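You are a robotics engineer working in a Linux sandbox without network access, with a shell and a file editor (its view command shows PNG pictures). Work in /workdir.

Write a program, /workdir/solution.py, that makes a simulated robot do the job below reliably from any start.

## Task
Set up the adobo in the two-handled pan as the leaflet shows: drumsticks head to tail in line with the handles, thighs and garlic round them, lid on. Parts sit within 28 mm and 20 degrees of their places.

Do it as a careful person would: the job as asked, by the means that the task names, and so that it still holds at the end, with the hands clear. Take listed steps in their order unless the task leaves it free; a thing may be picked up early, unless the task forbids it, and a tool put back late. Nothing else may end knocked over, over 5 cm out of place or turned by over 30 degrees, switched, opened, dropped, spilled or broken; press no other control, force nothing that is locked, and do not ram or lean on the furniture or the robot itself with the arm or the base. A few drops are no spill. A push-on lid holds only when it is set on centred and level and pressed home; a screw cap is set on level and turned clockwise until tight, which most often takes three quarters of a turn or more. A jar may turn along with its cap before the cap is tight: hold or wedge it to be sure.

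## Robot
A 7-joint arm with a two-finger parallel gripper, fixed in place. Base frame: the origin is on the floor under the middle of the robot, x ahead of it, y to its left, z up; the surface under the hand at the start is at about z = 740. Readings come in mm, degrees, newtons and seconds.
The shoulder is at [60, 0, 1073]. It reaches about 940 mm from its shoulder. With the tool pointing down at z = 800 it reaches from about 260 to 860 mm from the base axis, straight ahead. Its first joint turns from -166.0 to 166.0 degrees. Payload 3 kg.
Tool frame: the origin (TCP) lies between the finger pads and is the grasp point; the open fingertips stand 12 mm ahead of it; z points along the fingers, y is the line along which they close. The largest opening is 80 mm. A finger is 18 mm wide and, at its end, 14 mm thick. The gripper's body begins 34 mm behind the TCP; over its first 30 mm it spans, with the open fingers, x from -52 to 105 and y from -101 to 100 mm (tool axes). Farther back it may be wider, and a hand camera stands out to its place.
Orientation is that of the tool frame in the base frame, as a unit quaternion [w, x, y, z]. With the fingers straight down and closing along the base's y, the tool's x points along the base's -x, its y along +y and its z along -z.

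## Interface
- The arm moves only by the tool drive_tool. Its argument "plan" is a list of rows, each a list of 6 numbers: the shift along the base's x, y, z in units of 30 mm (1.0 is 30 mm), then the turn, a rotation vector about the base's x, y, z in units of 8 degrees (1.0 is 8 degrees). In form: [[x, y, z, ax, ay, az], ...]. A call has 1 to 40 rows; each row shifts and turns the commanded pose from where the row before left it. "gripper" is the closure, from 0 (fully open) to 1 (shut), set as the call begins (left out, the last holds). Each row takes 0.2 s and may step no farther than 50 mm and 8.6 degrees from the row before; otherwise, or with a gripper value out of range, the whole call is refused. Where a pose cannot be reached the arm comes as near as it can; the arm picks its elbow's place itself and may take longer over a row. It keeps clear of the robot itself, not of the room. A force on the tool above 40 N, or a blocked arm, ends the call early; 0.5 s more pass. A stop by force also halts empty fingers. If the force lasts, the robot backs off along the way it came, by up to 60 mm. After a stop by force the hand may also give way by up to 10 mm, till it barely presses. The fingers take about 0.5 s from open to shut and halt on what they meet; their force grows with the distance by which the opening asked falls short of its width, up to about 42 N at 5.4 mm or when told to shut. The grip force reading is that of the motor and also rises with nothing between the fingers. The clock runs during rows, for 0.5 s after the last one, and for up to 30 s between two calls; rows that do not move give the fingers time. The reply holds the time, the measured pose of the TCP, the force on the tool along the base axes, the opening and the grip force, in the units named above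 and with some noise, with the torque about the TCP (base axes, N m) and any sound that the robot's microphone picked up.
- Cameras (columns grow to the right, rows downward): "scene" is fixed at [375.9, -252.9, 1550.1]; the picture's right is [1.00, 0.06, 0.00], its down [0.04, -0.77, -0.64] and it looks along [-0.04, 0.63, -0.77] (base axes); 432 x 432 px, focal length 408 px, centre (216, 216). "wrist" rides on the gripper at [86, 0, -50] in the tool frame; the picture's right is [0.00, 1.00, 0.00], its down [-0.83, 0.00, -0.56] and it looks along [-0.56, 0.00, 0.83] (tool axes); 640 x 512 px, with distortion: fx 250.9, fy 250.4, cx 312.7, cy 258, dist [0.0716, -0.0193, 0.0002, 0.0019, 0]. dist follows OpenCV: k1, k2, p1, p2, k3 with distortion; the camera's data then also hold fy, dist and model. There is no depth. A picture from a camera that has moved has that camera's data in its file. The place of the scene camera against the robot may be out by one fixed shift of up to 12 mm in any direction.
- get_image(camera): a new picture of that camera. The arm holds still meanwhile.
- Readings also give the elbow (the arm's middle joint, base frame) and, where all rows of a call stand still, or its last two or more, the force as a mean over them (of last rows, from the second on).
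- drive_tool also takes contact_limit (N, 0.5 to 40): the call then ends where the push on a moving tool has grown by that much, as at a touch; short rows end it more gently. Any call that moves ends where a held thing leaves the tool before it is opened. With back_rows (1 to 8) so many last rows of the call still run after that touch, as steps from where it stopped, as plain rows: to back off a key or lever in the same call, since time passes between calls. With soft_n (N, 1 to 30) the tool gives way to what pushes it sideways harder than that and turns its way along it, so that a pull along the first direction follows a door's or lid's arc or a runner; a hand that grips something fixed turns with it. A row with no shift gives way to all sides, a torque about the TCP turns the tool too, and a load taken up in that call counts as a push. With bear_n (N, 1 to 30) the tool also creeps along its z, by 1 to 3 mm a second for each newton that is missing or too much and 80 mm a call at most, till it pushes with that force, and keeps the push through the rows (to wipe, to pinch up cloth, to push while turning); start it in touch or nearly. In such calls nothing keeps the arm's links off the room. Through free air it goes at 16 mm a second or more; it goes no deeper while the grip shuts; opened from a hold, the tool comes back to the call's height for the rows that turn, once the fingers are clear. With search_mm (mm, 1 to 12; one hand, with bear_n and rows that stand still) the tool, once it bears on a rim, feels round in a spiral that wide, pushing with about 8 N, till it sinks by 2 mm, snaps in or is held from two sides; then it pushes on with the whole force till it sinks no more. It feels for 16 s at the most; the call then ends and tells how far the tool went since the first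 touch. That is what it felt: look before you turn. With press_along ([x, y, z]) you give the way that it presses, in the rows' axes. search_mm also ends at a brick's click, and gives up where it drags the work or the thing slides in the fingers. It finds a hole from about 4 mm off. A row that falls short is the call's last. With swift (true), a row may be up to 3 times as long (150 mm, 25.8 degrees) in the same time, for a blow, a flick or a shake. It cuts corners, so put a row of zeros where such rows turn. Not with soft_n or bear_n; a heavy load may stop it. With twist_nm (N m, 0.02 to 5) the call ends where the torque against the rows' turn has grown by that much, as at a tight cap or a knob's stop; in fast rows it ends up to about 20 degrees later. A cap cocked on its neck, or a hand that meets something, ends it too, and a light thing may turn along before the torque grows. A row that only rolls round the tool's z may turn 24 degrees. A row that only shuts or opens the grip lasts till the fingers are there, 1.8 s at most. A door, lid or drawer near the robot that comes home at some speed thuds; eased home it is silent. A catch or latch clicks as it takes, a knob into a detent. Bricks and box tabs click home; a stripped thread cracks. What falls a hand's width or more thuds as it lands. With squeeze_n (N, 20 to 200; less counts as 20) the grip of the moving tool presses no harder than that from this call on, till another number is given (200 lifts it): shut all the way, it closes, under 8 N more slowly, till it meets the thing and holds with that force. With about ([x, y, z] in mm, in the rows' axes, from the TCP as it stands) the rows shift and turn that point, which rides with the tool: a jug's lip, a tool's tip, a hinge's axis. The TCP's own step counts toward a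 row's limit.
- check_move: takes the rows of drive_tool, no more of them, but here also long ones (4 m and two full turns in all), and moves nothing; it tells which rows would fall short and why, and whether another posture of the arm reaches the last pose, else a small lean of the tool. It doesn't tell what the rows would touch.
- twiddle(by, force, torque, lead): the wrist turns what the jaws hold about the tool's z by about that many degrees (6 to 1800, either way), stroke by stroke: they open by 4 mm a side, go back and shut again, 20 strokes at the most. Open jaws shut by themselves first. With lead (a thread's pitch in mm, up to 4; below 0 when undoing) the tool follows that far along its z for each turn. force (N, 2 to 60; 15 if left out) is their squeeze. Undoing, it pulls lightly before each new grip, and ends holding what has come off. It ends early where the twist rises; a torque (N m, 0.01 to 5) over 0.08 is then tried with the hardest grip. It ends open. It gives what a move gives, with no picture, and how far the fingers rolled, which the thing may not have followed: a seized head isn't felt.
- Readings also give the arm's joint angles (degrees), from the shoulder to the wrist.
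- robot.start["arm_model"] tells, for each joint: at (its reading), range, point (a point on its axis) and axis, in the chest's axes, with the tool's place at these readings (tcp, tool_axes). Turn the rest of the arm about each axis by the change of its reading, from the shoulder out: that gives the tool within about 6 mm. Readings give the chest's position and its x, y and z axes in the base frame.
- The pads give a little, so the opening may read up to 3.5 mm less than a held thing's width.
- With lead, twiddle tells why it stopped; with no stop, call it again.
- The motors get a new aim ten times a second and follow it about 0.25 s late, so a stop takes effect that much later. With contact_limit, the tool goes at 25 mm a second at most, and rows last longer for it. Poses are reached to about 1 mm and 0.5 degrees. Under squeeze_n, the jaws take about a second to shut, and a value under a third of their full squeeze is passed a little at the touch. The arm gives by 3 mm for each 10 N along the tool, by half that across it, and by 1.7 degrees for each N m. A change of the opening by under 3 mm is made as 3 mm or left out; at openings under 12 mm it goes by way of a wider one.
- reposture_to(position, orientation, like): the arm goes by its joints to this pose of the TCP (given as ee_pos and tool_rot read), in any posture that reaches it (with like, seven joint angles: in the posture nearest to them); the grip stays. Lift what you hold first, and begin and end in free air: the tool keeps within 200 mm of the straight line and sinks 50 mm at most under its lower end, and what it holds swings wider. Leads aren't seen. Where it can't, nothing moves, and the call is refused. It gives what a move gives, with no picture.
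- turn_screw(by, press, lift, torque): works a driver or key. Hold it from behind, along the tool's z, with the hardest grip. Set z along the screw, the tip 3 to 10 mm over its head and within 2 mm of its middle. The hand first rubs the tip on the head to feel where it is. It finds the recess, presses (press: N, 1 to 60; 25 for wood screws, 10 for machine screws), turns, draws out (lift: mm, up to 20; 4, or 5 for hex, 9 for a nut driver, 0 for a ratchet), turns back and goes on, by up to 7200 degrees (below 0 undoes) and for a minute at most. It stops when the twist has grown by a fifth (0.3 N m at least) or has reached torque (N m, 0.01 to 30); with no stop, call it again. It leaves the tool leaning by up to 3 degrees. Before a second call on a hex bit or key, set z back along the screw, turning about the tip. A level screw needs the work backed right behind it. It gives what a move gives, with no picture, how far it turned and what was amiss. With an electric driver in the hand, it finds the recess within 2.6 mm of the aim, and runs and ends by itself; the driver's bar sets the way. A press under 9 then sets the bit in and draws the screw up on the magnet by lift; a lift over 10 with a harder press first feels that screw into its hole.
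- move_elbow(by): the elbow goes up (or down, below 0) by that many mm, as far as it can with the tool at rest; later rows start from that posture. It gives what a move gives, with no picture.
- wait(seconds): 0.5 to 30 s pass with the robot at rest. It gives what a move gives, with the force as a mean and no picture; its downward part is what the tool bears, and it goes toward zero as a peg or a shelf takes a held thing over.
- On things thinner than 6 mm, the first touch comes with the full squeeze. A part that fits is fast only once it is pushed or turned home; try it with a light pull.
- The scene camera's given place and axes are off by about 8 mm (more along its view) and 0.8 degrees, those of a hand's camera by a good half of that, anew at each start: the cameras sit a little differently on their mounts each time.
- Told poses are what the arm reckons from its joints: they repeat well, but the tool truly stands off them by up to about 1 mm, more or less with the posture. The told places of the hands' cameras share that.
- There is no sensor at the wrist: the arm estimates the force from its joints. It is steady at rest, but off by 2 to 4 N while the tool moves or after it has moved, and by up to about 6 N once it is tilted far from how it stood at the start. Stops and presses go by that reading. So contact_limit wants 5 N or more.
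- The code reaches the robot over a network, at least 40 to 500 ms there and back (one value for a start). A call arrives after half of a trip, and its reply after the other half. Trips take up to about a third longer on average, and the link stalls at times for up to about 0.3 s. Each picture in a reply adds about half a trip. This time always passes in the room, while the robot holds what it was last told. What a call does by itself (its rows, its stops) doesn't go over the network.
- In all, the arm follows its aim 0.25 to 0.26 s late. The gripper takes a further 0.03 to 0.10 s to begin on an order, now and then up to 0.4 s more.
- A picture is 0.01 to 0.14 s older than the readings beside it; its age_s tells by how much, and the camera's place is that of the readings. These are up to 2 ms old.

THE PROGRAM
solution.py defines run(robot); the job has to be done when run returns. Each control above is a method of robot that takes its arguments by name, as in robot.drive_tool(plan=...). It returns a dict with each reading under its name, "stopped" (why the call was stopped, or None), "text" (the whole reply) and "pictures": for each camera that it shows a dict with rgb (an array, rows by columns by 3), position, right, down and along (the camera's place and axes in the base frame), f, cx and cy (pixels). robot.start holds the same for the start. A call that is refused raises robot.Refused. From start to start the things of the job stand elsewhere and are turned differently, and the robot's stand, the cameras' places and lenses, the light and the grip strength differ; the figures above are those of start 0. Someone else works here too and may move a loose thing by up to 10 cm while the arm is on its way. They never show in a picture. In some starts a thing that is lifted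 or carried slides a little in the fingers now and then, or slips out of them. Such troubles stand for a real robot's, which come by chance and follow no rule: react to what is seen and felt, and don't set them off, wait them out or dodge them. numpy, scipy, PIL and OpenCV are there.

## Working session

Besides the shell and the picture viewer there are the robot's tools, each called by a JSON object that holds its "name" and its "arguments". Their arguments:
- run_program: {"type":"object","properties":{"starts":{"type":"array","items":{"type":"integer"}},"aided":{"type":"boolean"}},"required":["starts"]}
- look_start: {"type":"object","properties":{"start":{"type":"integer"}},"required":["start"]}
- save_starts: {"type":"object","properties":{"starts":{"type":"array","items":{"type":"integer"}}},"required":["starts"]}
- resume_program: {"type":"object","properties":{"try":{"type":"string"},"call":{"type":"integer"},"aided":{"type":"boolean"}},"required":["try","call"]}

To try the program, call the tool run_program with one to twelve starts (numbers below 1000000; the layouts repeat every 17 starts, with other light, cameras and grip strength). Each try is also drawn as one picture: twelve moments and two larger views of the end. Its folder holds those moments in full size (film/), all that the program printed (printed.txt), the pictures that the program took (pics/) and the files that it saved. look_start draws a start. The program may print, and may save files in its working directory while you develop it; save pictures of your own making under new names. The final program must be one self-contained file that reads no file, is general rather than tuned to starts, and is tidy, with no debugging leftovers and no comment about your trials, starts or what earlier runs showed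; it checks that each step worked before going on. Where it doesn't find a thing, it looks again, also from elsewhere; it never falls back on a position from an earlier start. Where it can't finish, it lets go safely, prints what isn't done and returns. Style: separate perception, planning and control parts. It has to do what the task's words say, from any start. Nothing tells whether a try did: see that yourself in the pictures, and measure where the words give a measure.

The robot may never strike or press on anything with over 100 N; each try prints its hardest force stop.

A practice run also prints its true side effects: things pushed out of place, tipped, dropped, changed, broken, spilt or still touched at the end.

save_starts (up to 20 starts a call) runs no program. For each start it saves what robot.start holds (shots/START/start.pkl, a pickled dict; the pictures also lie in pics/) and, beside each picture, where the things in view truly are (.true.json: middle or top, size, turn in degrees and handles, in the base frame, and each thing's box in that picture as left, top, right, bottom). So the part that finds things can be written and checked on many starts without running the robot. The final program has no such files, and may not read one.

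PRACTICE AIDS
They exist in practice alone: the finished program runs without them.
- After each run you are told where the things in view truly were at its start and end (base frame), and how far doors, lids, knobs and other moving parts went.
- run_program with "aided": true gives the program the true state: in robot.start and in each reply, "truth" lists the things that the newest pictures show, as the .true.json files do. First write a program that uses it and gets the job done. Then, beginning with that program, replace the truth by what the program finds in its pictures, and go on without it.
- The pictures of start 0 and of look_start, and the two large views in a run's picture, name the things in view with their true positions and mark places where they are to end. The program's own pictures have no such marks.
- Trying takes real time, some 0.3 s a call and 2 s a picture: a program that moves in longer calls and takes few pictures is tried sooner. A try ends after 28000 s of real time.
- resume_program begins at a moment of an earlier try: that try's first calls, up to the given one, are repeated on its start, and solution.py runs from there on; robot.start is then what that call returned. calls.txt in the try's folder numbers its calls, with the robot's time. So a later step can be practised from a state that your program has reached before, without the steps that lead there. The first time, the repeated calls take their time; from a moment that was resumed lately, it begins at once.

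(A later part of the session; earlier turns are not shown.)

View /workdir/tmp/m96.png

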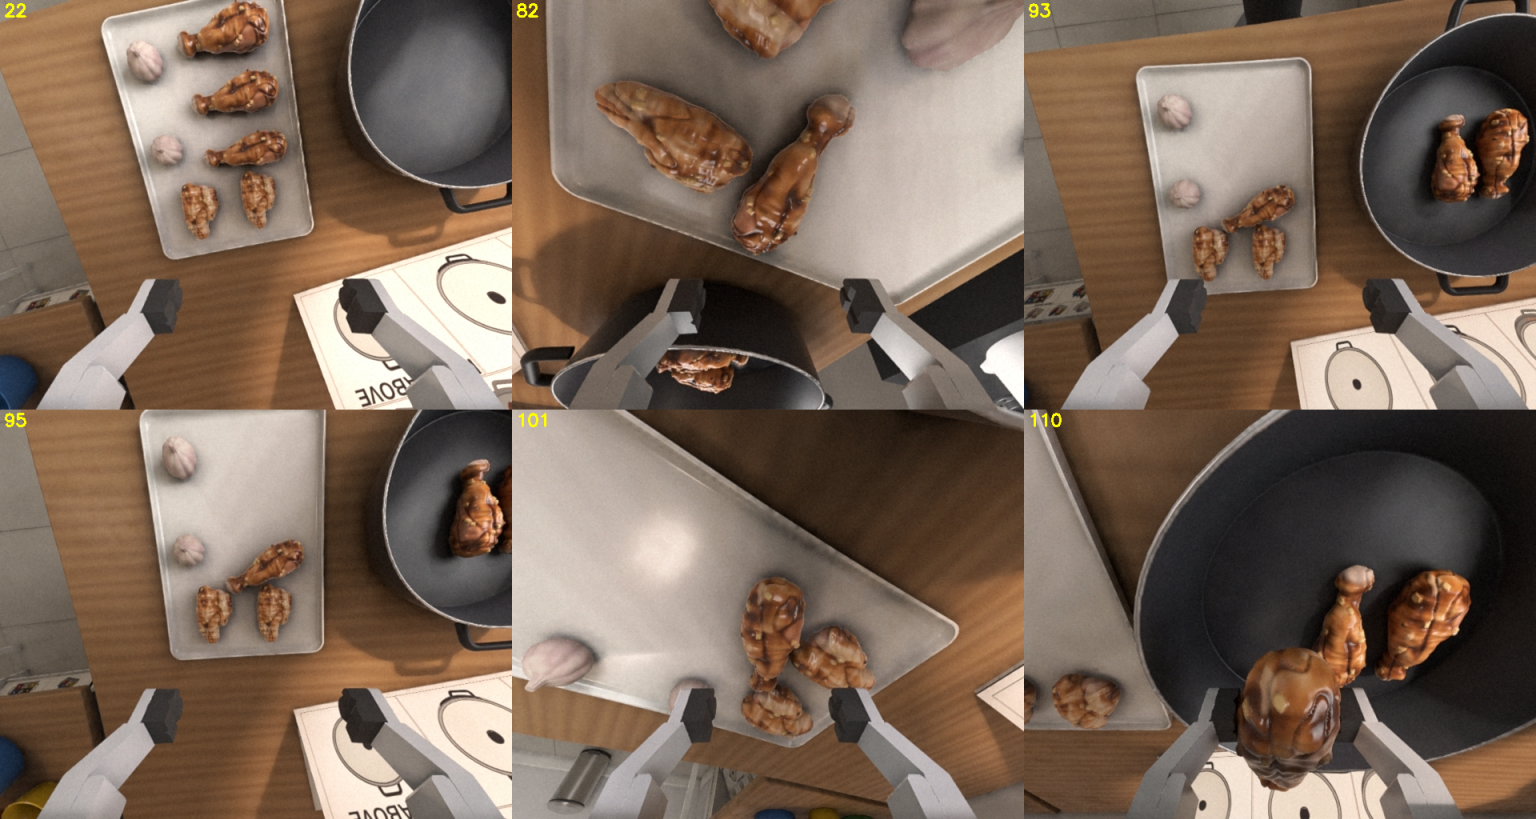

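View /workdir/tmp/m99.png

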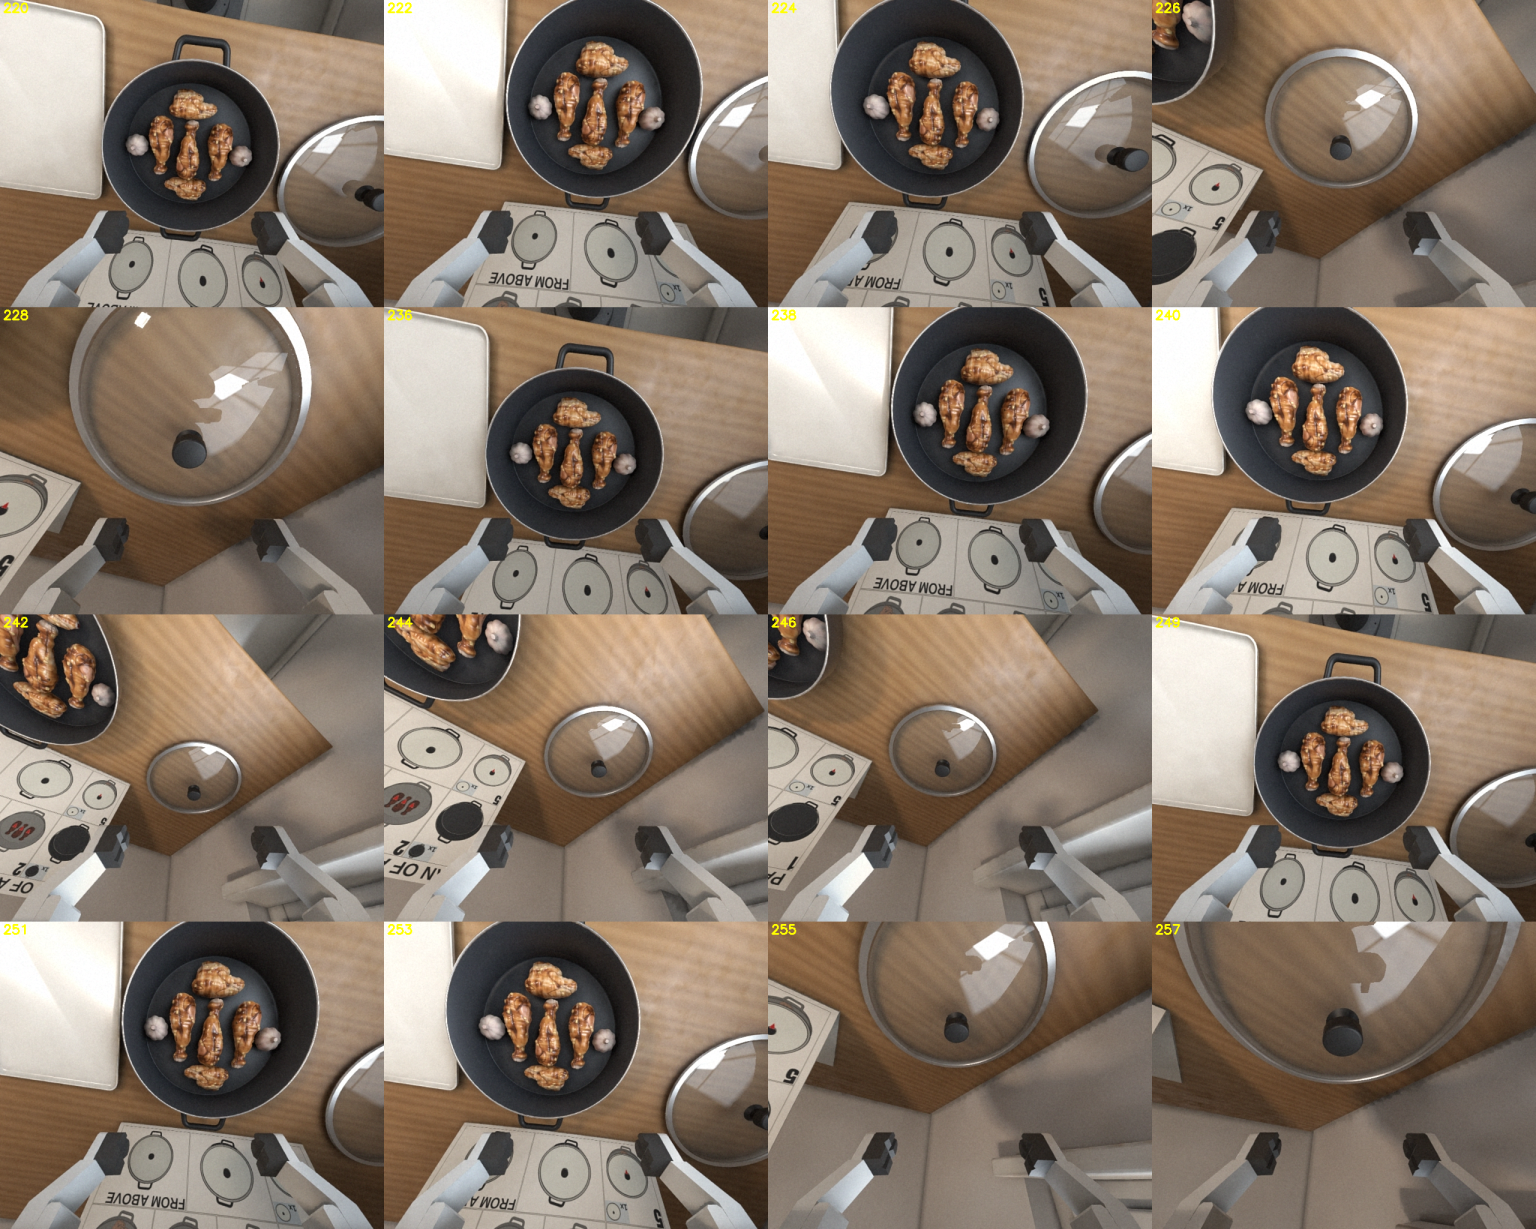

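{"name": "run_program", "arguments": {"starts": [101,102,103,104,105,106,107,108,109,110,111,112]}}

```text
start 101: the program ran to its end; ended at 486 s after 210 calls; force stops 0; side effects: none; picture: runs/022_start101/film.png
truly, at the start (base frame, mm): two handled pan middle [381.0, 544.0, 775.0], turned -40.0 degrees; seasoned chicken drumstick middle [467.0, 243.0, 763.0], turned -45.0 degrees; seasoned chicken drumstick middle [519.0, 295.0, 763.0], turned -45.0 degrees; seasoned chicken drumstick middle [571.0, 348.0, 763.0], turned -45.0 degrees; seasoned chicken thigh middle [616.0, 406.0, 761.0], turned 45.0 degrees; whole garlic head middle [551.0, 175.0, 764.0], turned -45.0 degrees; seasoned chicken thigh middle [680.0, 342.0, 761.0], turned 45.0 degrees; whole garlic head middle [652.0, 240.0, 765.0], turned 17.0 degrees; knobbed pan lid middle [111.0, 792.0, 771.0], turned -126.0 degrees; white enamel tray middle [578.0, 303.0, 747.0], turned -45.0 degrees
truly, at the end (base frame, mm): two handled pan middle [381.0, 544.0, 775.0], turned -40.0 degrees; seasoned chicken drumstick middle [381.0, 544.0, 763.0], turned -130.0 degrees; seasoned chicken drumstick middle [338.0, 582.0, 763.0], turned 52.0 degrees; seasoned chicken drumstick middle [426.0, 507.0, 763.0], turned 50.0 degrees; seasoned chicken thigh middle [435.0, 612.0, 761.0], turned -41.0 degrees; whole garlic head middle [300.0, 605.0, 764.0], turned -86.0 degrees; seasoned chicken thigh middle [326.0, 476.0, 761.0], turned 140.0 degrees; whole garlic head middle [460.0, 478.0, 764.0], turned 7.0 degrees; knobbed pan lid middle [382.0, 545.0, 835.0], turned -153.0 degrees
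The adobo is laid out and the lid is on.

start 102: the program ran to its end; ended at 499 s after 209 calls; force stops 0; side effects: none; picture: runs/022_start102/film.png
truly, at the start (base frame, mm): two handled pan middle [344.0, 442.0, 775.0], turned -40.0 degrees; seasoned chicken drumstick middle [428.0, 141.0, 763.0], turned -46.0 degrees; seasoned chicken drumstick middle [481.0, 192.0, 763.0], turned -46.0 degrees; seasoned chicken drumstick middle [534.0, 244.0, 763.0], turned -46.0 degrees; seasoned chicken thigh middle [580.0, 301.0, 761.0], turned 44.0 degrees; whole garlic head middle [511.0, 71.0, 764.0], turned -46.0 degrees; seasoned chicken thigh middle [643.0, 237.0, 761.0], turned 44.0 degrees; whole garlic head middle [575.0, 134.0, 764.0], turned -46.0 degrees; knobbed pan lid middle [60.0, 709.0, 771.0], turned 29.0 degrees
truly, at the end (base frame, mm): two handled pan middle [344.0, 442.0, 775.0], turned -40.0 degrees; seasoned chicken drumstick middle [343.0, 443.0, 763.0], turned -132.0 degrees; seasoned chicken drumstick middle [302.0, 480.0, 763.0], turned 50.0 degrees; seasoned chicken drumstick middle [391.0, 404.0, 763.0], turned 51.0 degrees; seasoned chicken thigh middle [403.0, 512.0, 761.0], turned -42.0 degrees; whole garlic head middle [266.0, 510.0, 764.0], turned 79.0 degrees; seasoned chicken thigh middle [291.0, 374.0, 761.0], turned 138.0 degrees; whole garlic head middle [425.0, 377.0, 764.0], turned -11.0 degrees; knobbed pan lid middle [344.0, 442.0, 835.0], turned -4.0 degrees
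The adobo is laid out and the lid is on.

start 103: the program ran to its end; ended at 527 s after 210 calls; force stops 0; side effects: none; picture: runs/022_start103/film.png
truly, at the start (base frame, mm): two handled pan middle [395.0, 464.0, 775.0], turned -45.0 degrees; seasoned chicken drumstick middle [497.0, 186.0, 763.0], turned -51.0 degrees; seasoned chicken drumstick middle [555.0, 232.0, 763.0], turned -51.0 degrees; seasoned chicken drumstick middle [612.0, 279.0, 763.0], turned -51.0 degrees; seasoned chicken thigh middle [663.0, 331.0, 761.0], turned 39.0 degrees; whole garlic head middle [573.0, 109.0, 764.0], turned -51.0 degrees; seasoned chicken thigh middle [720.0, 261.0, 761.0], turned 39.0 degrees; whole garlic head middle [643.0, 165.0, 764.0], turned -51.0 degrees; knobbed pan lid middle [122.0, 731.0, 771.0], turned 133.0 degrees; white enamel tray middle [614.0, 234.0, 747.0], turned -51.0 degrees
truly, at the end (base frame, mm): two handled pan middle [395.0, 464.0, 775.0], turned -45.0 degrees; seasoned chicken drumstick middle [394.0, 463.0, 763.0], turned -134.0 degrees; seasoned chicken drumstick middle [356.0, 504.0, 763.0], turned 46.0 degrees; seasoned chicken drumstick middle [440.0, 422.0, 763.0], turned 46.0 degrees; seasoned chicken thigh middle [459.0, 529.0, 761.0], turned -44.0 degrees; whole garlic head middle [322.0, 536.0, 764.0], turned -35.0 degrees; seasoned chicken thigh middle [333.0, 401.0, 761.0], turned 133.0 degrees; whole garlic head middle [470.0, 389.0, 764.0], turned -19.0 degrees; knobbed pan lid middle [395.0, 465.0, 835.0], turned 100.0 degrees
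The adobo is laid out and the lid is on.

start 104: the program ran to its end; ended at 556 s after 209 calls; force stops 0; side effects: none; picture: runs/022_start104/film.png
truly, at the start (base frame, mm): two handled pan middle [335.0, 478.0, 775.0], turned -46.0 degrees; seasoned chicken drumstick middle [424.0, 166.0, 763.0], turned -45.0 degrees; seasoned chicken drumstick middle [488.0, 239.0, 763.0], turned -40.0 degrees; seasoned chicken drumstick middle [535.0, 296.0, 763.0], turned -40.0 degrees; seasoned chicken thigh middle [574.0, 358.0, 761.0], turned 50.0 degrees; whole garlic head middle [531.0, 122.0, 764.0], turned -40.0 degrees; seasoned chicken thigh middle [644.0, 301.0, 761.0], turned 50.0 degrees; whole garlic head middle [588.0, 191.0, 764.0], turned -40.0 degrees; knobbed pan lid middle [40.0, 715.0, 771.0], turned -118.0 degrees; adobo leaflet middle [552.0, 725.0, 873.0], turned -45.0 degrees; white enamel tray middle [545.0, 252.0, 747.0], turned -40.0 degrees
truly, at the end (base frame, mm): two handled pan middle [335.0, 478.0, 775.0], turned -46.0 degrees; seasoned chicken drumstick middle [299.0, 519.0, 763.0], turned 45.0 degrees; seasoned chicken drumstick middle [332.0, 480.0, 763.0], turned -135.0 degrees; seasoned chicken drumstick middle [375.0, 439.0, 763.0], turned 44.0 degrees; seasoned chicken thigh middle [398.0, 542.0, 761.0], turned -47.0 degrees; whole garlic head middle [263.0, 554.0, 764.0], turned 79.0 degrees; seasoned chicken thigh middle [271.0, 416.0, 761.0], turned 132.0 degrees; whole garlic head middle [405.0, 406.0, 764.0], turned 79.0 degrees; knobbed pan lid middle [334.0, 478.0, 835.0], turned -149.0 degrees
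The adobo is laid out and the lid is on.

start 105: the program ran to its end; ended at 523 s after 210 calls; force stops 0; side effects: none; picture: runs/022_start105/film.png
truly, at the start (base frame, mm): two handled pan middle [294.0, 413.0, 775.0], turned -45.0 degrees; seasoned chicken drumstick middle [384.0, 152.0, 763.0], turned -45.0 degrees; seasoned chicken drumstick middle [437.0, 204.0, 763.0], turned -45.0 degrees; seasoned chicken drumstick middle [489.0, 256.0, 763.0], turned -45.0 degrees; seasoned chicken thigh middle [534.0, 315.0, 761.0], turned 45.0 degrees; whole garlic head middle [457.0, 74.0, 764.0], turned -10.0 degrees; seasoned chicken thigh middle [598.0, 251.0, 761.0], turned 45.0 degrees; whole garlic head middle [534.0, 115.0, 765.0], turned 1.0 degrees; knobbed pan lid middle [5.0, 679.0, 771.0], turned -84.0 degrees; white enamel tray middle [495.0, 212.0, 747.0], turned -45.0 degrees
truly, at the end (base frame, mm): two handled pan middle [294.0, 413.0, 775.0], turned -45.0 degrees; seasoned chicken drumstick middle [294.0, 414.0, 763.0], turned -135.0 degrees; seasoned chicken drumstick middle [255.0, 452.0, 763.0], turned 47.0 degrees; seasoned chicken drumstick middle [337.0, 369.0, 763.0], turned 46.0 degrees; seasoned chicken thigh middle [355.0, 476.0, 761.0], turned -44.0 degrees; whole garlic head middle [222.0, 486.0, 764.0], turned 110.0 degrees; seasoned chicken thigh middle [232.0, 349.0, 761.0], turned 134.0 degrees; whole garlic head middle [369.0, 341.0, 764.0], turned 1.0 degrees; knobbed pan lid middle [294.0, 413.0, 835.0], turned -118.0 degrees; adobo leaflet middle [539.0, 684.0, 873.0], turned -50.0 degrees
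The adobo is laid out and the lid is on.

start 106: the program ran to its end; ended at 557 s after 210 calls; force stops 0; side effects: none; picture: runs/022_start106/film.png
truly, at the start (base frame, mm): two handled pan middle [275.0, 429.0, 775.0], turned -41.0 degrees; seasoned chicken drumstick middle [384.0, 152.0, 763.0], turned -45.0 degrees; seasoned chicken drumstick middle [437.0, 204.0, 763.0], turned -45.0 degrees; seasoned chicken drumstick middle [489.0, 256.0, 763.0], turned -45.0 degrees; seasoned chicken thigh middle [534.0, 315.0, 761.0], turned 45.0 degrees; whole garlic head middle [439.0, 60.0, 765.0], turned 71.0 degrees; seasoned chicken thigh middle [598.0, 251.0, 761.0], turned 45.0 degrees; whole garlic head middle [553.0, 133.0, 765.0], turned -40.0 degrees; knobbed pan lid middle [-2.0, 699.0, 771.0], turned -92.0 degrees; white enamel tray middle [495.0, 212.0, 747.0], turned -45.0 degrees
truly, at the end (base frame, mm): two handled pan middle [275.0, 429.0, 775.0], turned -41.0 degrees; seasoned chicken drumstick middle [275.0, 429.0, 763.0], turned -131.0 degrees; seasoned chicken drumstick middle [231.0, 468.0, 763.0], turned 50.0 degrees; seasoned chicken drumstick middle [323.0, 388.0, 763.0], turned 48.0 degrees; seasoned chicken thigh middle [334.0, 497.0, 761.0], turned -42.0 degrees; whole garlic head middle [197.0, 496.0, 764.0], turned 151.0 degrees; seasoned chicken thigh middle [217.0, 361.0, 761.0], turned 137.0 degrees; whole garlic head middle [356.0, 360.0, 764.0], turned -35.0 degrees; knobbed pan lid middle [277.0, 429.0, 835.0], turned -124.0 degrees; adobo leaflet middle [458.0, 720.0, 873.0], turned -41.0 degrees
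The adobo is laid out and the lid is on.

start 107: the program ran to its end; ended at 579 s after 210 calls; force stops 0; side effects: none; picture: runs/022_start107/film.png
truly, at the start (base frame, mm): two handled pan middle [320.0, 527.0, 775.0], turned 139.0 degrees; seasoned chicken drumstick middle [431.0, 251.0, 763.0], turned -52.0 degrees; seasoned chicken drumstick middle [489.0, 297.0, 763.0], turned -52.0 degrees; seasoned chicken drumstick middle [547.0, 342.0, 763.0], turned -52.0 degrees; seasoned chicken thigh middle [599.0, 395.0, 761.0], turned 38.0 degrees; whole garlic head middle [506.0, 173.0, 764.0], turned -52.0 degrees; seasoned chicken thigh middle [654.0, 324.0, 761.0], turned 38.0 degrees; whole garlic head middle [576.0, 228.0, 764.0], turned -52.0 degrees; knobbed pan lid middle [28.0, 798.0, 771.0], turned -178.0 degrees
truly, at the end (base frame, mm): two handled pan middle [320.0, 527.0, 775.0], turned 139.0 degrees; seasoned chicken drumstick middle [316.0, 527.0, 763.0], turned -131.0 degrees; seasoned chicken drumstick middle [277.0, 566.0, 763.0], turned 51.0 degrees; seasoned chicken drumstick middle [365.0, 489.0, 763.0], turned 50.0 degrees; seasoned chicken thigh middle [377.0, 596.0, 761.0], turned -41.0 degrees; whole garlic head middle [241.0, 595.0, 764.0], turned -33.0 degrees; seasoned chicken thigh middle [261.0, 460.0, 761.0], turned 137.0 degrees; whole garlic head middle [396.0, 459.0, 764.0], turned 12.0 degrees; knobbed pan lid middle [319.0, 528.0, 835.0], turned 154.0 degrees
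The adobo is laid out and the lid is on.

start 108: the program ran to its end; ended at 556 s after 216 calls; force stops 0; side effects: none; picture: runs/022_start108/film.png
truly, at the start (base frame, mm): two handled pan middle [286.0, 431.0, 775.0], turned -42.0 degrees; seasoned chicken drumstick middle [395.0, 163.0, 763.0], turned -47.0 degrees; seasoned chicken drumstick middle [449.0, 213.0, 763.0], turned -47.0 degrees; seasoned chicken drumstick middle [504.0, 263.0, 763.0], turned -47.0 degrees; seasoned chicken thigh middle [551.0, 319.0, 761.0], turned 43.0 degrees; whole garlic head middle [478.0, 70.0, 764.0], turned -121.0 degrees; seasoned chicken thigh middle [612.0, 253.0, 761.0], turned 43.0 degrees; whole garlic head middle [542.0, 152.0, 764.0], turned -47.0 degrees; knobbed pan lid middle [4.0, 691.0, 771.0], turned -121.0 degrees; white enamel tray middle [508.0, 218.0, 747.0], turned -47.0 degrees; adobo leaflet middle [487.0, 721.0, 873.0], turned -50.0 degrees
truly, at the end (base frame, mm): two handled pan middle [286.0, 431.0, 775.0], turned -42.0 degrees; seasoned chicken drumstick middle [285.0, 431.0, 763.0], turned -132.0 degrees; seasoned chicken drumstick middle [247.0, 466.0, 763.0], turned 49.0 degrees; seasoned chicken drumstick middle [332.0, 390.0, 763.0], turned 50.0 degrees; seasoned chicken thigh middle [347.0, 497.0, 761.0], turned -42.0 degrees; whole garlic head middle [363.0, 360.0, 764.0], turned 32.0 degrees; seasoned chicken thigh middle [225.0, 364.0, 761.0], turned 137.0 degrees; whole garlic head middle [209.0, 500.0, 764.0], turned 76.0 degrees; knobbed pan lid middle [286.0, 429.0, 835.0], turned -152.0 degrees; adobo leaflet middle [487.0, 721.0, 873.0], turned -50.0 degrees
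The adobo is laid out and the lid is on.

start 109: the program ran to its end; ended at 603 s after 210 calls; force stops 0; side effects: none; picture: runs/022_start109/film.png
truly, at the start (base frame, mm): two handled pan middle [389.0, 526.0, 775.0], turned -46.0 degrees; seasoned chicken drumstick middle [513.0, 247.0, 763.0], turned -40.0 degrees; seasoned chicken drumstick middle [561.0, 304.0, 763.0], turned -40.0 degrees; seasoned chicken drumstick middle [608.0, 361.0, 763.0], turned -40.0 degrees; seasoned chicken thigh middle [648.0, 422.0, 761.0], turned 50.0 degrees; whole garlic head middle [579.0, 167.0, 764.0], turned 160.0 degrees; seasoned chicken thigh middle [717.0, 365.0, 761.0], turned 50.0 degrees; whole garlic head middle [660.0, 255.0, 764.0], turned -40.0 degrees; knobbed pan lid middle [98.0, 808.0, 771.0], turned -136.0 degrees; white enamel tray middle [618.0, 317.0, 747.0], turned -40.0 degrees
truly, at the end (base frame, mm): two handled pan middle [389.0, 526.0, 775.0], turned -46.0 degrees; seasoned chicken drumstick middle [390.0, 525.0, 763.0], turned -136.0 degrees; seasoned chicken drumstick middle [349.0, 567.0, 763.0], turned 45.0 degrees; seasoned chicken drumstick middle [434.0, 481.0, 763.0], turned 45.0 degrees; seasoned chicken thigh middle [452.0, 586.0, 761.0], turned -46.0 degrees; whole garlic head middle [317.0, 598.0, 764.0], turned -141.0 degrees; seasoned chicken thigh middle [327.0, 464.0, 761.0], turned 134.0 degrees; whole garlic head middle [464.0, 450.0, 764.0], turned -11.0 degrees; knobbed pan lid middle [390.0, 525.0, 835.0], turned -165.0 degrees
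The adobo is laid out and the lid is on.

start 110: the program ran to its end; ended at 508 s after 210 calls; force stops 0; side effects: none; picture: runs/022_start110/film.png
truly, at the start (base frame, mm): two handled pan middle [360.0, 421.0, 775.0], turned -44.0 degrees; seasoned chicken drumstick middle [469.0, 149.0, 763.0], turned -44.0 degrees; seasoned chicken drumstick middle [521.0, 202.0, 763.0], turned -44.0 degrees; seasoned chicken drumstick middle [572.0, 255.0, 763.0], turned -44.0 degrees; seasoned chicken thigh middle [616.0, 314.0, 761.0], turned 46.0 degrees; whole garlic head middle [568.0, 84.0, 764.0], turned -82.0 degrees; seasoned chicken thigh middle [681.0, 252.0, 761.0], turned 46.0 degrees; whole garlic head middle [617.0, 147.0, 764.0], turned -44.0 degrees; knobbed pan lid middle [73.0, 664.0, 771.0], turned -164.0 degrees
truly, at the end (base frame, mm): two handled pan middle [360.0, 421.0, 775.0], turned -44.0 degrees; seasoned chicken drumstick middle [356.0, 420.0, 763.0], turned -133.0 degrees; seasoned chicken drumstick middle [318.0, 459.0, 763.0], turned 49.0 degrees; seasoned chicken drumstick middle [399.0, 383.0, 763.0], turned 48.0 degrees; seasoned chicken thigh middle [416.0, 484.0, 761.0], turned -44.0 degrees; whole garlic head middle [282.0, 493.0, 764.0], turned 55.0 degrees; seasoned chicken thigh middle [294.0, 353.0, 761.0], turned 137.0 degrees; whole garlic head middle [432.0, 352.0, 764.0], turned 78.0 degrees; knobbed pan lid middle [358.0, 422.0, 835.0], turned 162.0 degrees
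The adobo is laid out and the lid is on.

start 111: the program ran to its end; ended at 546 s after 210 calls; force stops 0; side effects: none; picture: runs/022_start111/film.png
truly, at the start (base frame, mm): two handled pan middle [315.0, 547.0, 775.0], turned -49.0 degrees; seasoned chicken drumstick middle [401.0, 243.0, 763.0], turned -43.0 degrees; seasoned chicken drumstick middle [452.0, 297.0, 763.0], turned -43.0 degrees; seasoned chicken drumstick middle [503.0, 351.0, 763.0], turned -43.0 degrees; seasoned chicken thigh middle [546.0, 410.0, 761.0], turned 47.0 degrees; whole garlic head middle [506.0, 193.0, 764.0], turned -15.0 degrees; seasoned chicken thigh middle [611.0, 348.0, 761.0], turned 47.0 degrees; whole garlic head middle [549.0, 242.0, 764.0], turned -43.0 degrees; knobbed pan lid middle [84.0, 816.0, 771.0], turned 135.0 degrees
truly, at the end (base frame, mm): two handled pan middle [315.0, 547.0, 775.0], turned -49.0 degrees; seasoned chicken drumstick middle [316.0, 548.0, 763.0], turned -139.0 degrees; seasoned chicken drumstick middle [279.0, 590.0, 763.0], turned 43.0 degrees; seasoned chicken drumstick middle [355.0, 502.0, 763.0], turned 42.0 degrees; seasoned chicken thigh middle [381.0, 606.0, 761.0], turned -49.0 degrees; whole garlic head middle [248.0, 626.0, 764.0], turned -4.0 degrees; seasoned chicken thigh middle [247.0, 489.0, 761.0], turned 130.0 degrees; whole garlic head middle [382.0, 471.0, 764.0], turned -18.0 degrees; knobbed pan lid middle [315.0, 547.0, 835.0], turned 112.0 degrees
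The adobo is laid out and the lid is on.

start 112: the program ran to its end; ended at 744 s after 350 calls; force stops 0; side effects: none; picture: runs/022_start112/film.png
truly, at the start (base frame, mm): two handled pan middle [348.0, 600.0, 775.0], turned -46.0 degrees; seasoned chicken drumstick middle [446.0, 307.0, 763.0], turned -50.0 degrees; seasoned chicken drumstick middle [502.0, 354.0, 763.0], turned -50.0 degrees; seasoned chicken drumstick middle [559.0, 402.0, 763.0], turned -50.0 degrees; seasoned chicken thigh middle [609.0, 456.0, 761.0], turned 40.0 degrees; whole garlic head middle [523.0, 199.0, 764.0], turned 37.0 degrees; seasoned chicken thigh middle [667.0, 387.0, 761.0], turned 40.0 degrees; whole garlic head middle [592.0, 289.0, 764.0], turned -50.0 degrees; knobbed pan lid middle [82.0, 822.0, 771.0], turned -37.0 degrees; white enamel tray middle [561.0, 357.0, 747.0], turned -50.0 degrees
truly, at the end (base frame, mm): two handled pan middle [348.0, 600.0, 775.0], turned -46.0 degrees; seasoned chicken drumstick middle [347.0, 601.0, 763.0], turned -136.0 degrees; seasoned chicken drumstick middle [312.0, 641.0, 763.0], turned 46.0 degrees; seasoned chicken drumstick middle [389.0, 559.0, 763.0], turned 44.0 degrees; seasoned chicken thigh middle [408.0, 663.0, 761.0], turned -47.0 degrees; whole garlic head middle [418.0, 525.0, 764.0], turned 95.0 degrees; seasoned chicken thigh middle [285.0, 540.0, 761.0], turned 133.0 degrees; whole garlic head middle [277.0, 676.0, 764.0], turned -7.0 degrees; knobbed pan lid middle [347.0, 600.0, 835.0], turned -61.0 degrees
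Trying again: the pan could not be made out.
Trying again: the pan could not be made out.
The adobo is laid out and the lid is on.
```

```bash
cd /workdir; python3 - <<'EOF'
import re
src=open('tmp/ev021.py').read()
head,rest=src.split('R = {',1); tail=rest.split('\n}\n',1)[1]
R='''R = {
101: ((381,544,-40), [(381,544,763,-130),(338,582,763,52),(426,507,763,50)], [(435,612,761,-41),(326,476,761,140)], [(300,605,764),(460,478,764)], (382,545,835)),
102: ((344,442,-40), [(343,443,763,-132),(302,480,763,50),(391,404,763,51)], [(403,512,761,-42),(291,374,761,138)], [(266,510,764),(425,377,764)], (344,442,835)),
103: ((395,464,-45), [(394,463,763,-134),(356,504,763,46),(440,422,763,46)], [(459,529,761,-44),(333,401,761,133)], [(322,536,764),(470,389,764)], (395,465,835)),
104: ((335,478,-46), [(299,519,763,45),(332,480,763,-135),(375,439,763,44)], [(398,542,761,-47),(271,416,761,132)], [(263,554,764),(405,406,764)], (334,478,835)),
105: ((294,413,-45), [(294,414,763,-135),(255,452,763,47),(337,369,763,46)], [(355,476,761,-44),(232,349,761,134)], [(222,486,764),(369,341,764)], (294,413,835)),
106: ((275,429,-41), [(275,429,763,-131),(231,468,763,50),(323,388,763,48)], [(334,497,761,-42),(217,361,761,137)], [(197,496,764),(356,360,764)], (277,429,835)),
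107: ((320,527,139), [(316,527,763,-131),(277,566,763,51),(365,489,763,50)], [(377,596,761,-41),(261,460,761,137)], [(241,595,764),(396,459,764)], (319,528,835)),
108: ((286,431,-42), [(285,431,763,-132),(247,466,763,49),(332,390,763,50)], [(347,497,761,-42),(225,364,761,137)], [(363,360,764),(209,500,764)], (286,429,835)),
109: ((389,526,-46), [(390,525,763,-136),(349,567,763,45),(434,481,763,45)], [(452,586,761,-46),(327,464,761,134)], [(317,598,764),(464,450,764)], (390,525,835)),
110: ((360,421,-44), [(356,420,763,-133),(318,459,763,49),(399,383,763,48)], [(416,484,761,-44),(294,353,761,137)], [(282,493,764),(432,352,764)], (358,422,835)),
111: ((315,547,-49), [(316,548,763,-139),(279,590,763,43),(355,502,763,42)], [(381,606,761,-49),(247,489,761,130)], [(248,626,764),(382,471,764)], (315,547,835)),
112: ((348,600,-46), [(347,601,763,-136),(312,641,763,46),(389,559,763,44)], [(408,663,761,-47),(285,540,761,133)], [(418,525,764),(277,676,764)], (347,600,835)),
}
'''
open('tmp/ev022.py','w').write(head+R+tail)
EOF
python3 tmp/ev022.py; awk '{printf "%s:%d%s ", $1,$2,substr($4,1,1)}' runs/022_start112/calls.txt; echo; ls runs/022_start112/pics/*wrist.png | xargs -n1 basename | cut -c1-3 | tr '\n' ' '; echo; grep -n "^def spot_pan" solution.py; sed -n '/^# Perception: the pan/,/^# Perception: the pieces/p' solution.py | head -330
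```

```text
101 as-yaw: 8.3 mm 2 deg lid 1.4 z835 | pan+180: 8.3 mm 180 deg lid 1.4 z835
102 as-yaw: 10.5 mm 2 deg lid 0.0 z835 | pan+180: 10.5 mm 180 deg lid 0.0 z835
103 as-yaw: 11.7 mm 2 deg lid 1.0 z835 | pan+180: 11.7 mm 179 deg lid 1.0 z835
104 as-yaw: 6.1 mm 2 deg lid 1.0 z835 | pan+180: 6.1 mm 180 deg lid 1.0 z835
105 as-yaw: 11.5 mm 2 deg lid 0.0 z835 | pan+180: 11.5 mm 180 deg lid 0.0 z835
106 as-yaw: 13.1 mm 2 deg lid 2.0 z835 | pan+180: 13.1 mm 180 deg lid 2.0 z835
107 as-yaw: 8.9 mm 180 deg lid 1.4 z835 | pan+180: 8.9 mm 2 deg lid 1.4 z835
108 as-yaw: 11.6 mm 2 deg lid 2.0 z835 | pan+180: 11.6 mm 180 deg lid 2.0 z835
109 as-yaw: 13.7 mm 1 deg lid 1.4 z835 | pan+180: 13.7 mm 180 deg lid 1.4 z835
110 as-yaw: 8.5 mm 3 deg lid 2.2 z835 | pan+180: 8.5 mm 179 deg lid 2.2 z835
111 as-yaw: 10.2 mm 2 deg lid 0.0 z835 | pan+180: 10.2 mm 180 deg lid 0.0 z835
112 as-yaw: 8.0 mm 2 deg lid 1.0 z835 | pan+180: 8.0 mm 180 deg lid 1.0 z835
1:3d 2:3g 3:6d 4:6g 5:9d 6:9g 7:17d 8:18g 9:20d 10:21g 11:26d 12:26g 13:30d 14:30g 15:32d 16:32g 17:34d 18:34g 19:53d 20:55d 21:55g 22:56d 23:60d 24:63d 25:65d 26:66d 27:68d 28:72d 29:72g 30:76d 31:79d 32:80d 33:82d 34:84d 35:86d 36:86g 37:88d 38:88g 39:90d 40:90g 41:102d 42:103d 43:103g 44:104d 45:108d 46:112d 47:113d 48:115d 49:117d 50:120d 51:120g 52:123d 53:126d 54:128d 55:129d 56:131d 57:137d 58:137g 59:138d 60:139g 61:140d 62:141g 63:143d 64:143g 65:147d 66:147g 67:150d 68:150g 69:155d 70:156g 71:157d 72:157g 73:159d 74:159g 75:162d 76:162g 77:165d 78:166g 79:168d 80:169g 81:174d 82:174g 83:176d 84:176g 85:178d 86:178g 87:193d 88:195d 89:195g 90:197d 91:200d 92:204d 93:206d 94:207d 95:210d 96:212d 97:213d 98:214d 99:216d 100:220d 101:220g 102:222d 103:222g 104:224d 105:224g 106:237d 107:238d 108:238g 109:240d 110:243d 111:247d 112:248d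 113:250d 114:251d 115:255d 116:255g 117:258d 118:262d 119:263d 120:265d 121:266d 122:272d 123:272g 124:274d 125:274g 126:276d 127:276g 128:298d 129:299d 130:299g 131:301d 132:304d 133:308d 134:309d 135:311d 136:313d 137:316d 138:316g 139:318d 140:322d 141:323d 142:325d 143:327d 144:330d 145:330g 146:332d 147:332g 148:333d 149:334g 150:349d 151:351d 152:351g 153:352d 154:356d 155:360d 156:361d 157:363d 158:365d 159:369d 160:369g 161:371d 162:375d 163:376d 164:377d 165:379d 166:382d 167:382g 168:384d 169:384g 170:386d 171:386g 172:389d 173:389g 174:392d 175:392g 176:395d 177:395g 178:400d 179:401g 180:402d 181:402g 182:404d 183:404g 184:407d 185:407g 186:410d 187:411g 188:413d 189:414g 190:419d 191:419g 192:421d 193:421g 194:423d 195:423g 196:447d 197:448d 198:448g 199:450d 200:454d 201:457d 202:459d 203:460d 204:462d 205:467d 206:467g 207:470d 208:474d 209:475d 210:476d 211:478d 212:481d 213:481g 214:483d 215:483g 216:485d 217:485g 218:488d 219:488g 220:491d 221:491g 222:494d 223:495g 224:500d 225:500g 226:502d 227:502g 228:504d 229:504g 230:507d 231:507g 232:510d 233:510g 234:513d 235:513g 236:519d 237:519g 238:521d 239:521g 240:523d 241:523g 242:526d 243:526g 244:529d 245:529g 246:532d 247:532g 248:538d 249:538g 250:540d 251:540g 252:542d 253:542g 254:545d 255:545g 256:548d 257:548g 258:551d 259:551g 260:556d 261:557g 262:558d 263:558g 264:560d 265:560g 266:563d 267:563g 268:566d 269:566g 270:570d 271:570g 272:575d 273:575g 274:577d 275:577g 276:579d 277:579g 278:582d 279:582g 280:585d 281:585g 282:588d 283:588g 284:593d 285:594g 286:595d 287:595g 288:597d 289:597g 290:609d 291:610d 292:611g 293:612d 294:616d 295:619d 296:621d 297:622d 298:624d 299:628d 300:629d 301:630d 302:631d 303:633d 304:638d 305:638g 306:640d 307:640g 308:642d 309:642g 310:660d 311:661d 312:661g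 313:663d 314:666d 315:670d 316:672d 317:673d 318:675d 319:678d 320:679g 321:681d 322:685d 323:686d 324:688d 325:689d 326:692d 327:692g 328:694d 329:694g 330:696d 331:696g 332:710d 333:710g 334:712d 335:712g 336:716d 337:720d 338:721d 339:724d 340:729d 341:732d 342:734d 343:735d 344:737d 345:737g 346:739d 347:739g 348:741d 349:741g 350:744d 
000 002 005 007 010 012 015 017 020 022 026 037 046 048 050 054 064 074 076 078 080 083 085 088 090 092 094 097 099 102 104 106 110 124 126 128 132 141 149 151 153 157 166 173 175 178 181 190 198 200 202 204 206 209 211 213 215 217 219 221 224 226 228 232 240 248 250 252 254 256 258 261 263 265 267 269 271 273 275 277 279 282 284 286 288 290 292 294 296 298 301 303 305 307 309 311 313 315 317 319 322 324 326 328 331 345 347 349 353 361 368 370 373 375 377 388 390 392 
570:def spot_pan(views):
# Perception: the pan, the lid and where the food lies
# ======================================================================================

def _slopes(shade, blur):
    """Slopes of lightness and of tint in a picture of log brightness, as complex numbers."""
    channels = cv2.GaussianBlur(np.dstack([shade.mean(-1), 2 * (shade[..., 0] - shade[..., 2])]), (0, 0), blur)
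    return np.gradient(channels, axis=1) + 1j * np.gradient(channels, axis=0)


def _edges(shade, blur, faint):
    """Edges as complex numbers: the angle is twice the edge's normal, and the length nears 1 where
    the slope is well over `faint`."""
    slope = _slopes(shade, blur)
    return (slope ** 2).sum(-1) / ((np.abs(slope) ** 2).sum(-1) + faint ** 2)


def _crest_edges(view, blur):
    """The edges in a picture, thinned to their crests, as the two parts of such complex numbers."""
    slope = _slopes(np.log(view.rgb.astype(np.float32) + 12), blur)
    power = (np.abs(slope) ** 2).sum(-1)
    edges = (slope ** 2).sum(-1) / (0.5 * power + cv2.GaussianBlur(power, (0, 0), 2.2 * blur) + 0.012 ** 2)
    return np.dstack([edges.real, edges.imag]).astype(np.float32)


def _edge_along(view, edges, points, runs):
    """How clearly the picture shows an edge at the points that runs the given way."""
    found, seen = view.sample(points, edges)
    run = (view.project(points + runs) - view.project(points)) @ (1, 1j)
    return -(found @ (1, 1j) * np.exp(-2j * np.angle(run))).real * seen


def _narrow_down(merit, p, axes, pivot, rounds):
    """Random search for the best place and axis of a round thing, from several guesses at once.
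    The axes swing about a point `pivot` behind the place. Each round is given as
    (samples per guess, spread of the shift, spread of the swing, how many guesses go on)."""
    random = np.random.default_rng(0)
    for samples, shift, swing, keep in rounds:
        steps = random.normal(size=(len(p), samples, 6))
        steps[:, 0] = 0.0
        swung = unit(axes[:, None] + swing * steps[..., 3:])
        shifted = p[:, None] + shift * steps[..., :3] + pivot * (swung - axes[:, None])
        merits = merit(shifted.reshape(-1, 3), swung.reshape(-1, 3)).reshape(len(p), samples)
        best = np.argsort(-merits.max(1))[:keep]
        p, axes = (tried[best, merits.argmax(1)[best]] for tried in (shifted, swung))
    return p[0], axes[0]


def _edge_field(view, grid, z, blur=0.8):
    """Edges of the view laid on a level plane, and which cells are seen."""
    shade = np.log(cv2.GaussianBlur(view.rgb.astype(np.float32), (0, 0), 0.8) + 12)
    flat, seen = view.sample(grid.points(z), shade)
    return seen * _edges(flat, blur, 0.03 * np.sqrt(grid.cell * 0.8 / blur)), seen


def _ring_scores(view, grid, z, radii):
    """For each cell, how much of a level ring round it shows as an edge (0 to 1)."""
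    edges, seen = _edge_field(view, grid, z)
    reach = int(max(radii) / grid.cell) + 2
    x, y = np.meshgrid(*[np.arange(-reach, reach + 1.0)] * 2)
    ring = sum(np.maximum(0, 1 - np.abs(np.hypot(x, y) - radius / grid.cell)) for radius in radii)
    ring /= ring.sum()
    shown = fftconvolve(edges, ring * np.exp(-2j * np.arctan2(y, x)), "same").real
    return shown / np.maximum(fftconvolve(seen, ring, "same"), 0.5)


def _best_cell(grid, scores, within=np.inf):
    """Middle of the highest peak that lies `within` mm of the grid's centre, and its height."""
    scores = np.where(grid.distance_to(grid.centre) <= within, scores, 0.0)
    best = np.unravel_index(scores.argmax(), scores.shape)
    near = grid.distance_to((grid.x[best], grid.y[best])) <= 3 * grid.cell
    weights = near * np.maximum(scores - 0.8 * scores[best], 0) + 1e-12 * near
    return np.array([np.average(grid.x, weights=weights), np.average(grid.y, weights=weights), 0.0]), scores[best]


def _rim_scores(view, grid):
    return _ring_scores(view, grid, RIM_Z, (PAN_INNER_RADIUS, PAN_OUTER_RADIUS))


def _lid_scores(view, grid, foot_z):
    return (0.6 * _ring_scores(view, grid, foot_z + LID_FLANGE, (LID_RADIUS - 10.0, LID_RADIUS))
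            + 0.4 * _ring_scores(view, grid, foot_z + KNOB_TOP, (KNOB_RADIUS,)))


def _spot(views, scorer, least):
    grid = Grid(SHOULDER, 1080.0, 3.0)
    centre, score = _best_cell(grid, np.max([scorer(view, grid) for view in views], 0))
    return centre if score > least else None


def spot_pan(views):
    """Rough place of the pan in any of the views, or None."""
    return _spot(views, _rim_scores, 0.6)


def spot_lid(views):
    """Rough place of the lid on the table in any of the views, or None."""
    return _spot(views, lambda view, grid: _lid_scores(view, grid, TABLE_Z), 0.55)


def spot_food(views, pan_centre):
    """Places that look like mottled orange things on a white ground, the likeliest first."""
    grid = Grid(pan_centre, 700.0, 3.0)
    total = np.zeros(grid.x.shape)
    for view in views:
        rgb = cv2.GaussianBlur(view.rgb.astype(np.float32), (0, 0), 0.7)
        shade = np.log(rgb.mean(-1) + 12)
        mottle = cv2.blur(np.abs(shade - cv2.GaussianBlur(shade, (0, 0), 2.0)), (5, 5))
        orange = cv2.erode((warmth(rgb) > 0.15).astype(np.float32), disc(2))
        white = (np.abs(warmth(rgb)) < 0.1) & (shade > np.median(shade))
        marks, seen = view.sample(grid.points(FLOOR_Z + 20), np.dstack([orange * (mottle > 0.05), white]))
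        total = np.maximum(total, cv2.GaussianBlur(marks * seen[..., None], (0, 0), 22).prod(-1))
    total *= (grid.distance_to(SHOULDER) < 900.0) & (grid.distance_to(pan_centre) > PAN_OUTER_RADIUS)
    places = []
    while len(places) < 3 and total.max() > 1e-3:
        places.append(_best_cell(grid, total)[0])
        total *= grid.distance_to(places[-1]) > 220.0
    return places


def locate_rim(views, near):
    """Centre of the pan's rim within 130 mm of a point, or None."""
    grid = Grid(near, 290.0, 1.25)
    centre, score = _best_cell(grid, np.mean([_rim_scores(view, grid) for view in views], 0), 130.0)
    return centre if score > 0.4 else None


def pan_has_moved(view, pan):
    """Whether a picture from low over the pan shows its rim somewhere else than it was."""
    grid = Grid(pan.p, 290.0, 1.25)
    scores = _rim_scores(view, grid)
    return _best_cell(grid, scores, 130.0)[1] > _best_cell(grid, scores, 5.0)[1] + 0.1


def locate_lid(views, near, foot_z):
    """Centre of a level lid whose foot is at that height, within 130 mm of a point, or None."""
    grid = Grid(near, 290.0, 1.25)
    centre, score = _best_cell(grid, np.mean([_lid_scores(view, grid, foot_z) for view in views], 0), 130.0)
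    return centre if score > 0.5 else None


def _lid_merit(views, blur):
    """A function that tells how clearly the views show lids whose knobs have the given tops and axes."""
    rim_z = LID_FLANGE - KNOB_TOP
    rings = ((KNOB_RADIUS, 0.0, 15), (LID_RADIUS, rim_z, 9), (LID_RADIUS - 10.0, rim_z, 9))
    points = np.array([radius * heading(angle) + z * UP for radius, z, step in rings for angle in range(0, 360, step)])
    runs = unit(np.cross(UP, points))
    edges = [_crest_edges(view, blur) for view in views]

    def merit(knobs, axes):
        R = axes_round(axes).transpose(0, 2, 1)
        return np.mean([_edge_along(view, image, knobs[:, None] + points @ R, runs @ R).mean(1)
                        for view, image in zip(views, edges)], 0)
    return merit


def locate_leaning_lid(views, near):
    """The frame of a lid that may lean on something, within 200 mm of a point: first the knob is looked
    for at every height, then the rim round it. The origin is the middle of its foot. None if there is none."""
    grid, knobs = Grid(near, 230.0, 1.25), []
    for z in np.arange(TABLE_Z - 4.0, RIM_Z + 10.0, 4.0) + LID_HEIGHT:
        scores = np.mean([_ring_scores(view, grid, z, (KNOB_RADIUS,)) for view in views], 0)
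        knobs.append(at_height(_best_cell(grid, scores, 200.0)[0], z))
    slopes = Grid((0.0, 0.0), 0.7, 0.05).points(1.0).reshape(-1, 3)
    leans = unit(slopes[np.hypot(slopes[:, 0], slopes[:, 1]) <= 0.7])
    rough, fine = _lid_merit(views, 2.2), _lid_merit(views, 1.0)
    axes = np.array([leans[rough(np.tile(knob, (len(leans), 1)), leans).argmax()] for knob in knobs])
    rounds = [(60, 2.0 * 0.8 ** k, 0.02 * 0.8 ** k, 8 - k) for k in range(8)]
    knob, axis = _narrow_down(fine, np.array(knobs), axes, 0.0, rounds)
    return Pose(knob - KNOB_TOP * axis, axes_round(axis)) if fine(knob[None], axis[None])[0] > 0.25 else None


def _outline_scores(grid, edges, outline, normals, centres, yaws):
    """How well an outline (complex points with their normals' angles) lies on the edges, by centre and yaw."""
    placed = centres[:, :2] @ (1, 1j) + (outline * np.exp(1j * np.radians(yaws))[:, None])[..., None]
    found = grid.lookup(edges, np.stack([placed.real, placed.imag], -1), 0.0)
    return (found * np.exp(-2j * np.radians(normals + yaws[:, None]))[..., None]).real.mean(1).T


def locate_pan(views, guess):
    """The pan's frame, with y along the handles and roughly as in the guessed frame, or None."""
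    centre = locate_rim(views, guess.p)
    if centre is None:
        return None
    bar = [(x, HANDLE_REACH - 5 + edge, 90.0) for x in range(-28, 29, 4) for edge in (-5, 5)]
    legs = [(side * 37.5 + edge, y, 0.0) for side in (-1, 1) for y in range(156, 171, 3) for edge in (-5, 5)]
    x, y, normal = np.array(bar + legs).T
    yaws = yaw_of(guess.R[:, 0]) + np.arange(-90.0, 90.0, 0.5)
    grid = Grid(centre, 200.0, 1.25)
    edges = np.mean([_edge_field(view, grid, HANDLE_Z)[0] for view in views], 0)
    scores = _outline_scores(grid, edges, np.r_[x + 1j * y, -x - 1j * y], np.r_[normal, normal], centre[None], yaws)[0]
    scores = ndimage.gaussian_filter1d(scores, 2.0, mode="wrap")
    rivals = scores[np.abs(wrap(2 * (yaws - yaws[scores.argmax()]))) > 70.0]
    if scores.max() < rivals.max() + 0.1:
        return None
    return Pose(centre, turn("z", yaws[scores.argmax()]))


def locate_tray(views, near):
    """The tray's frame, with y along its long side, if it lies within some 140 mm of a point; else None."""
    grid = Grid(near, 360.0, 1.25)
    centre, yaw, score = at_height(near, 0.0), 0.0, 0.0
    for reach, cell, swing, step in ((140.0, 7.0, 90.0, 3.0), (7.0, 1.0, 3.0, 0.25)):
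        edges, seen = map(sum, zip(*(_edge_field(view, grid, TRAY_RIM_Z, 0.4 * cell + 0.6) for view in views)))
        centres, yaws = Grid(centre, reach, cell).points(0.0).reshape(-1, 3), yaw + np.arange(-swing, swing, step)
        scores = _outline_scores(grid, edges / np.maximum(seen, 1), *tray_outline(0.0, 24.0), centres, yaws)
        best = np.unravel_index(scores.argmax(), scores.shape)
        centre, yaw, score = centres[best[0]], yaws[best[1]], scores[best]
    return Pose(centre, turn("z", yaw)) if score > 0.65 else None


# ======================================================================================
# Perception: the pieces of food
```

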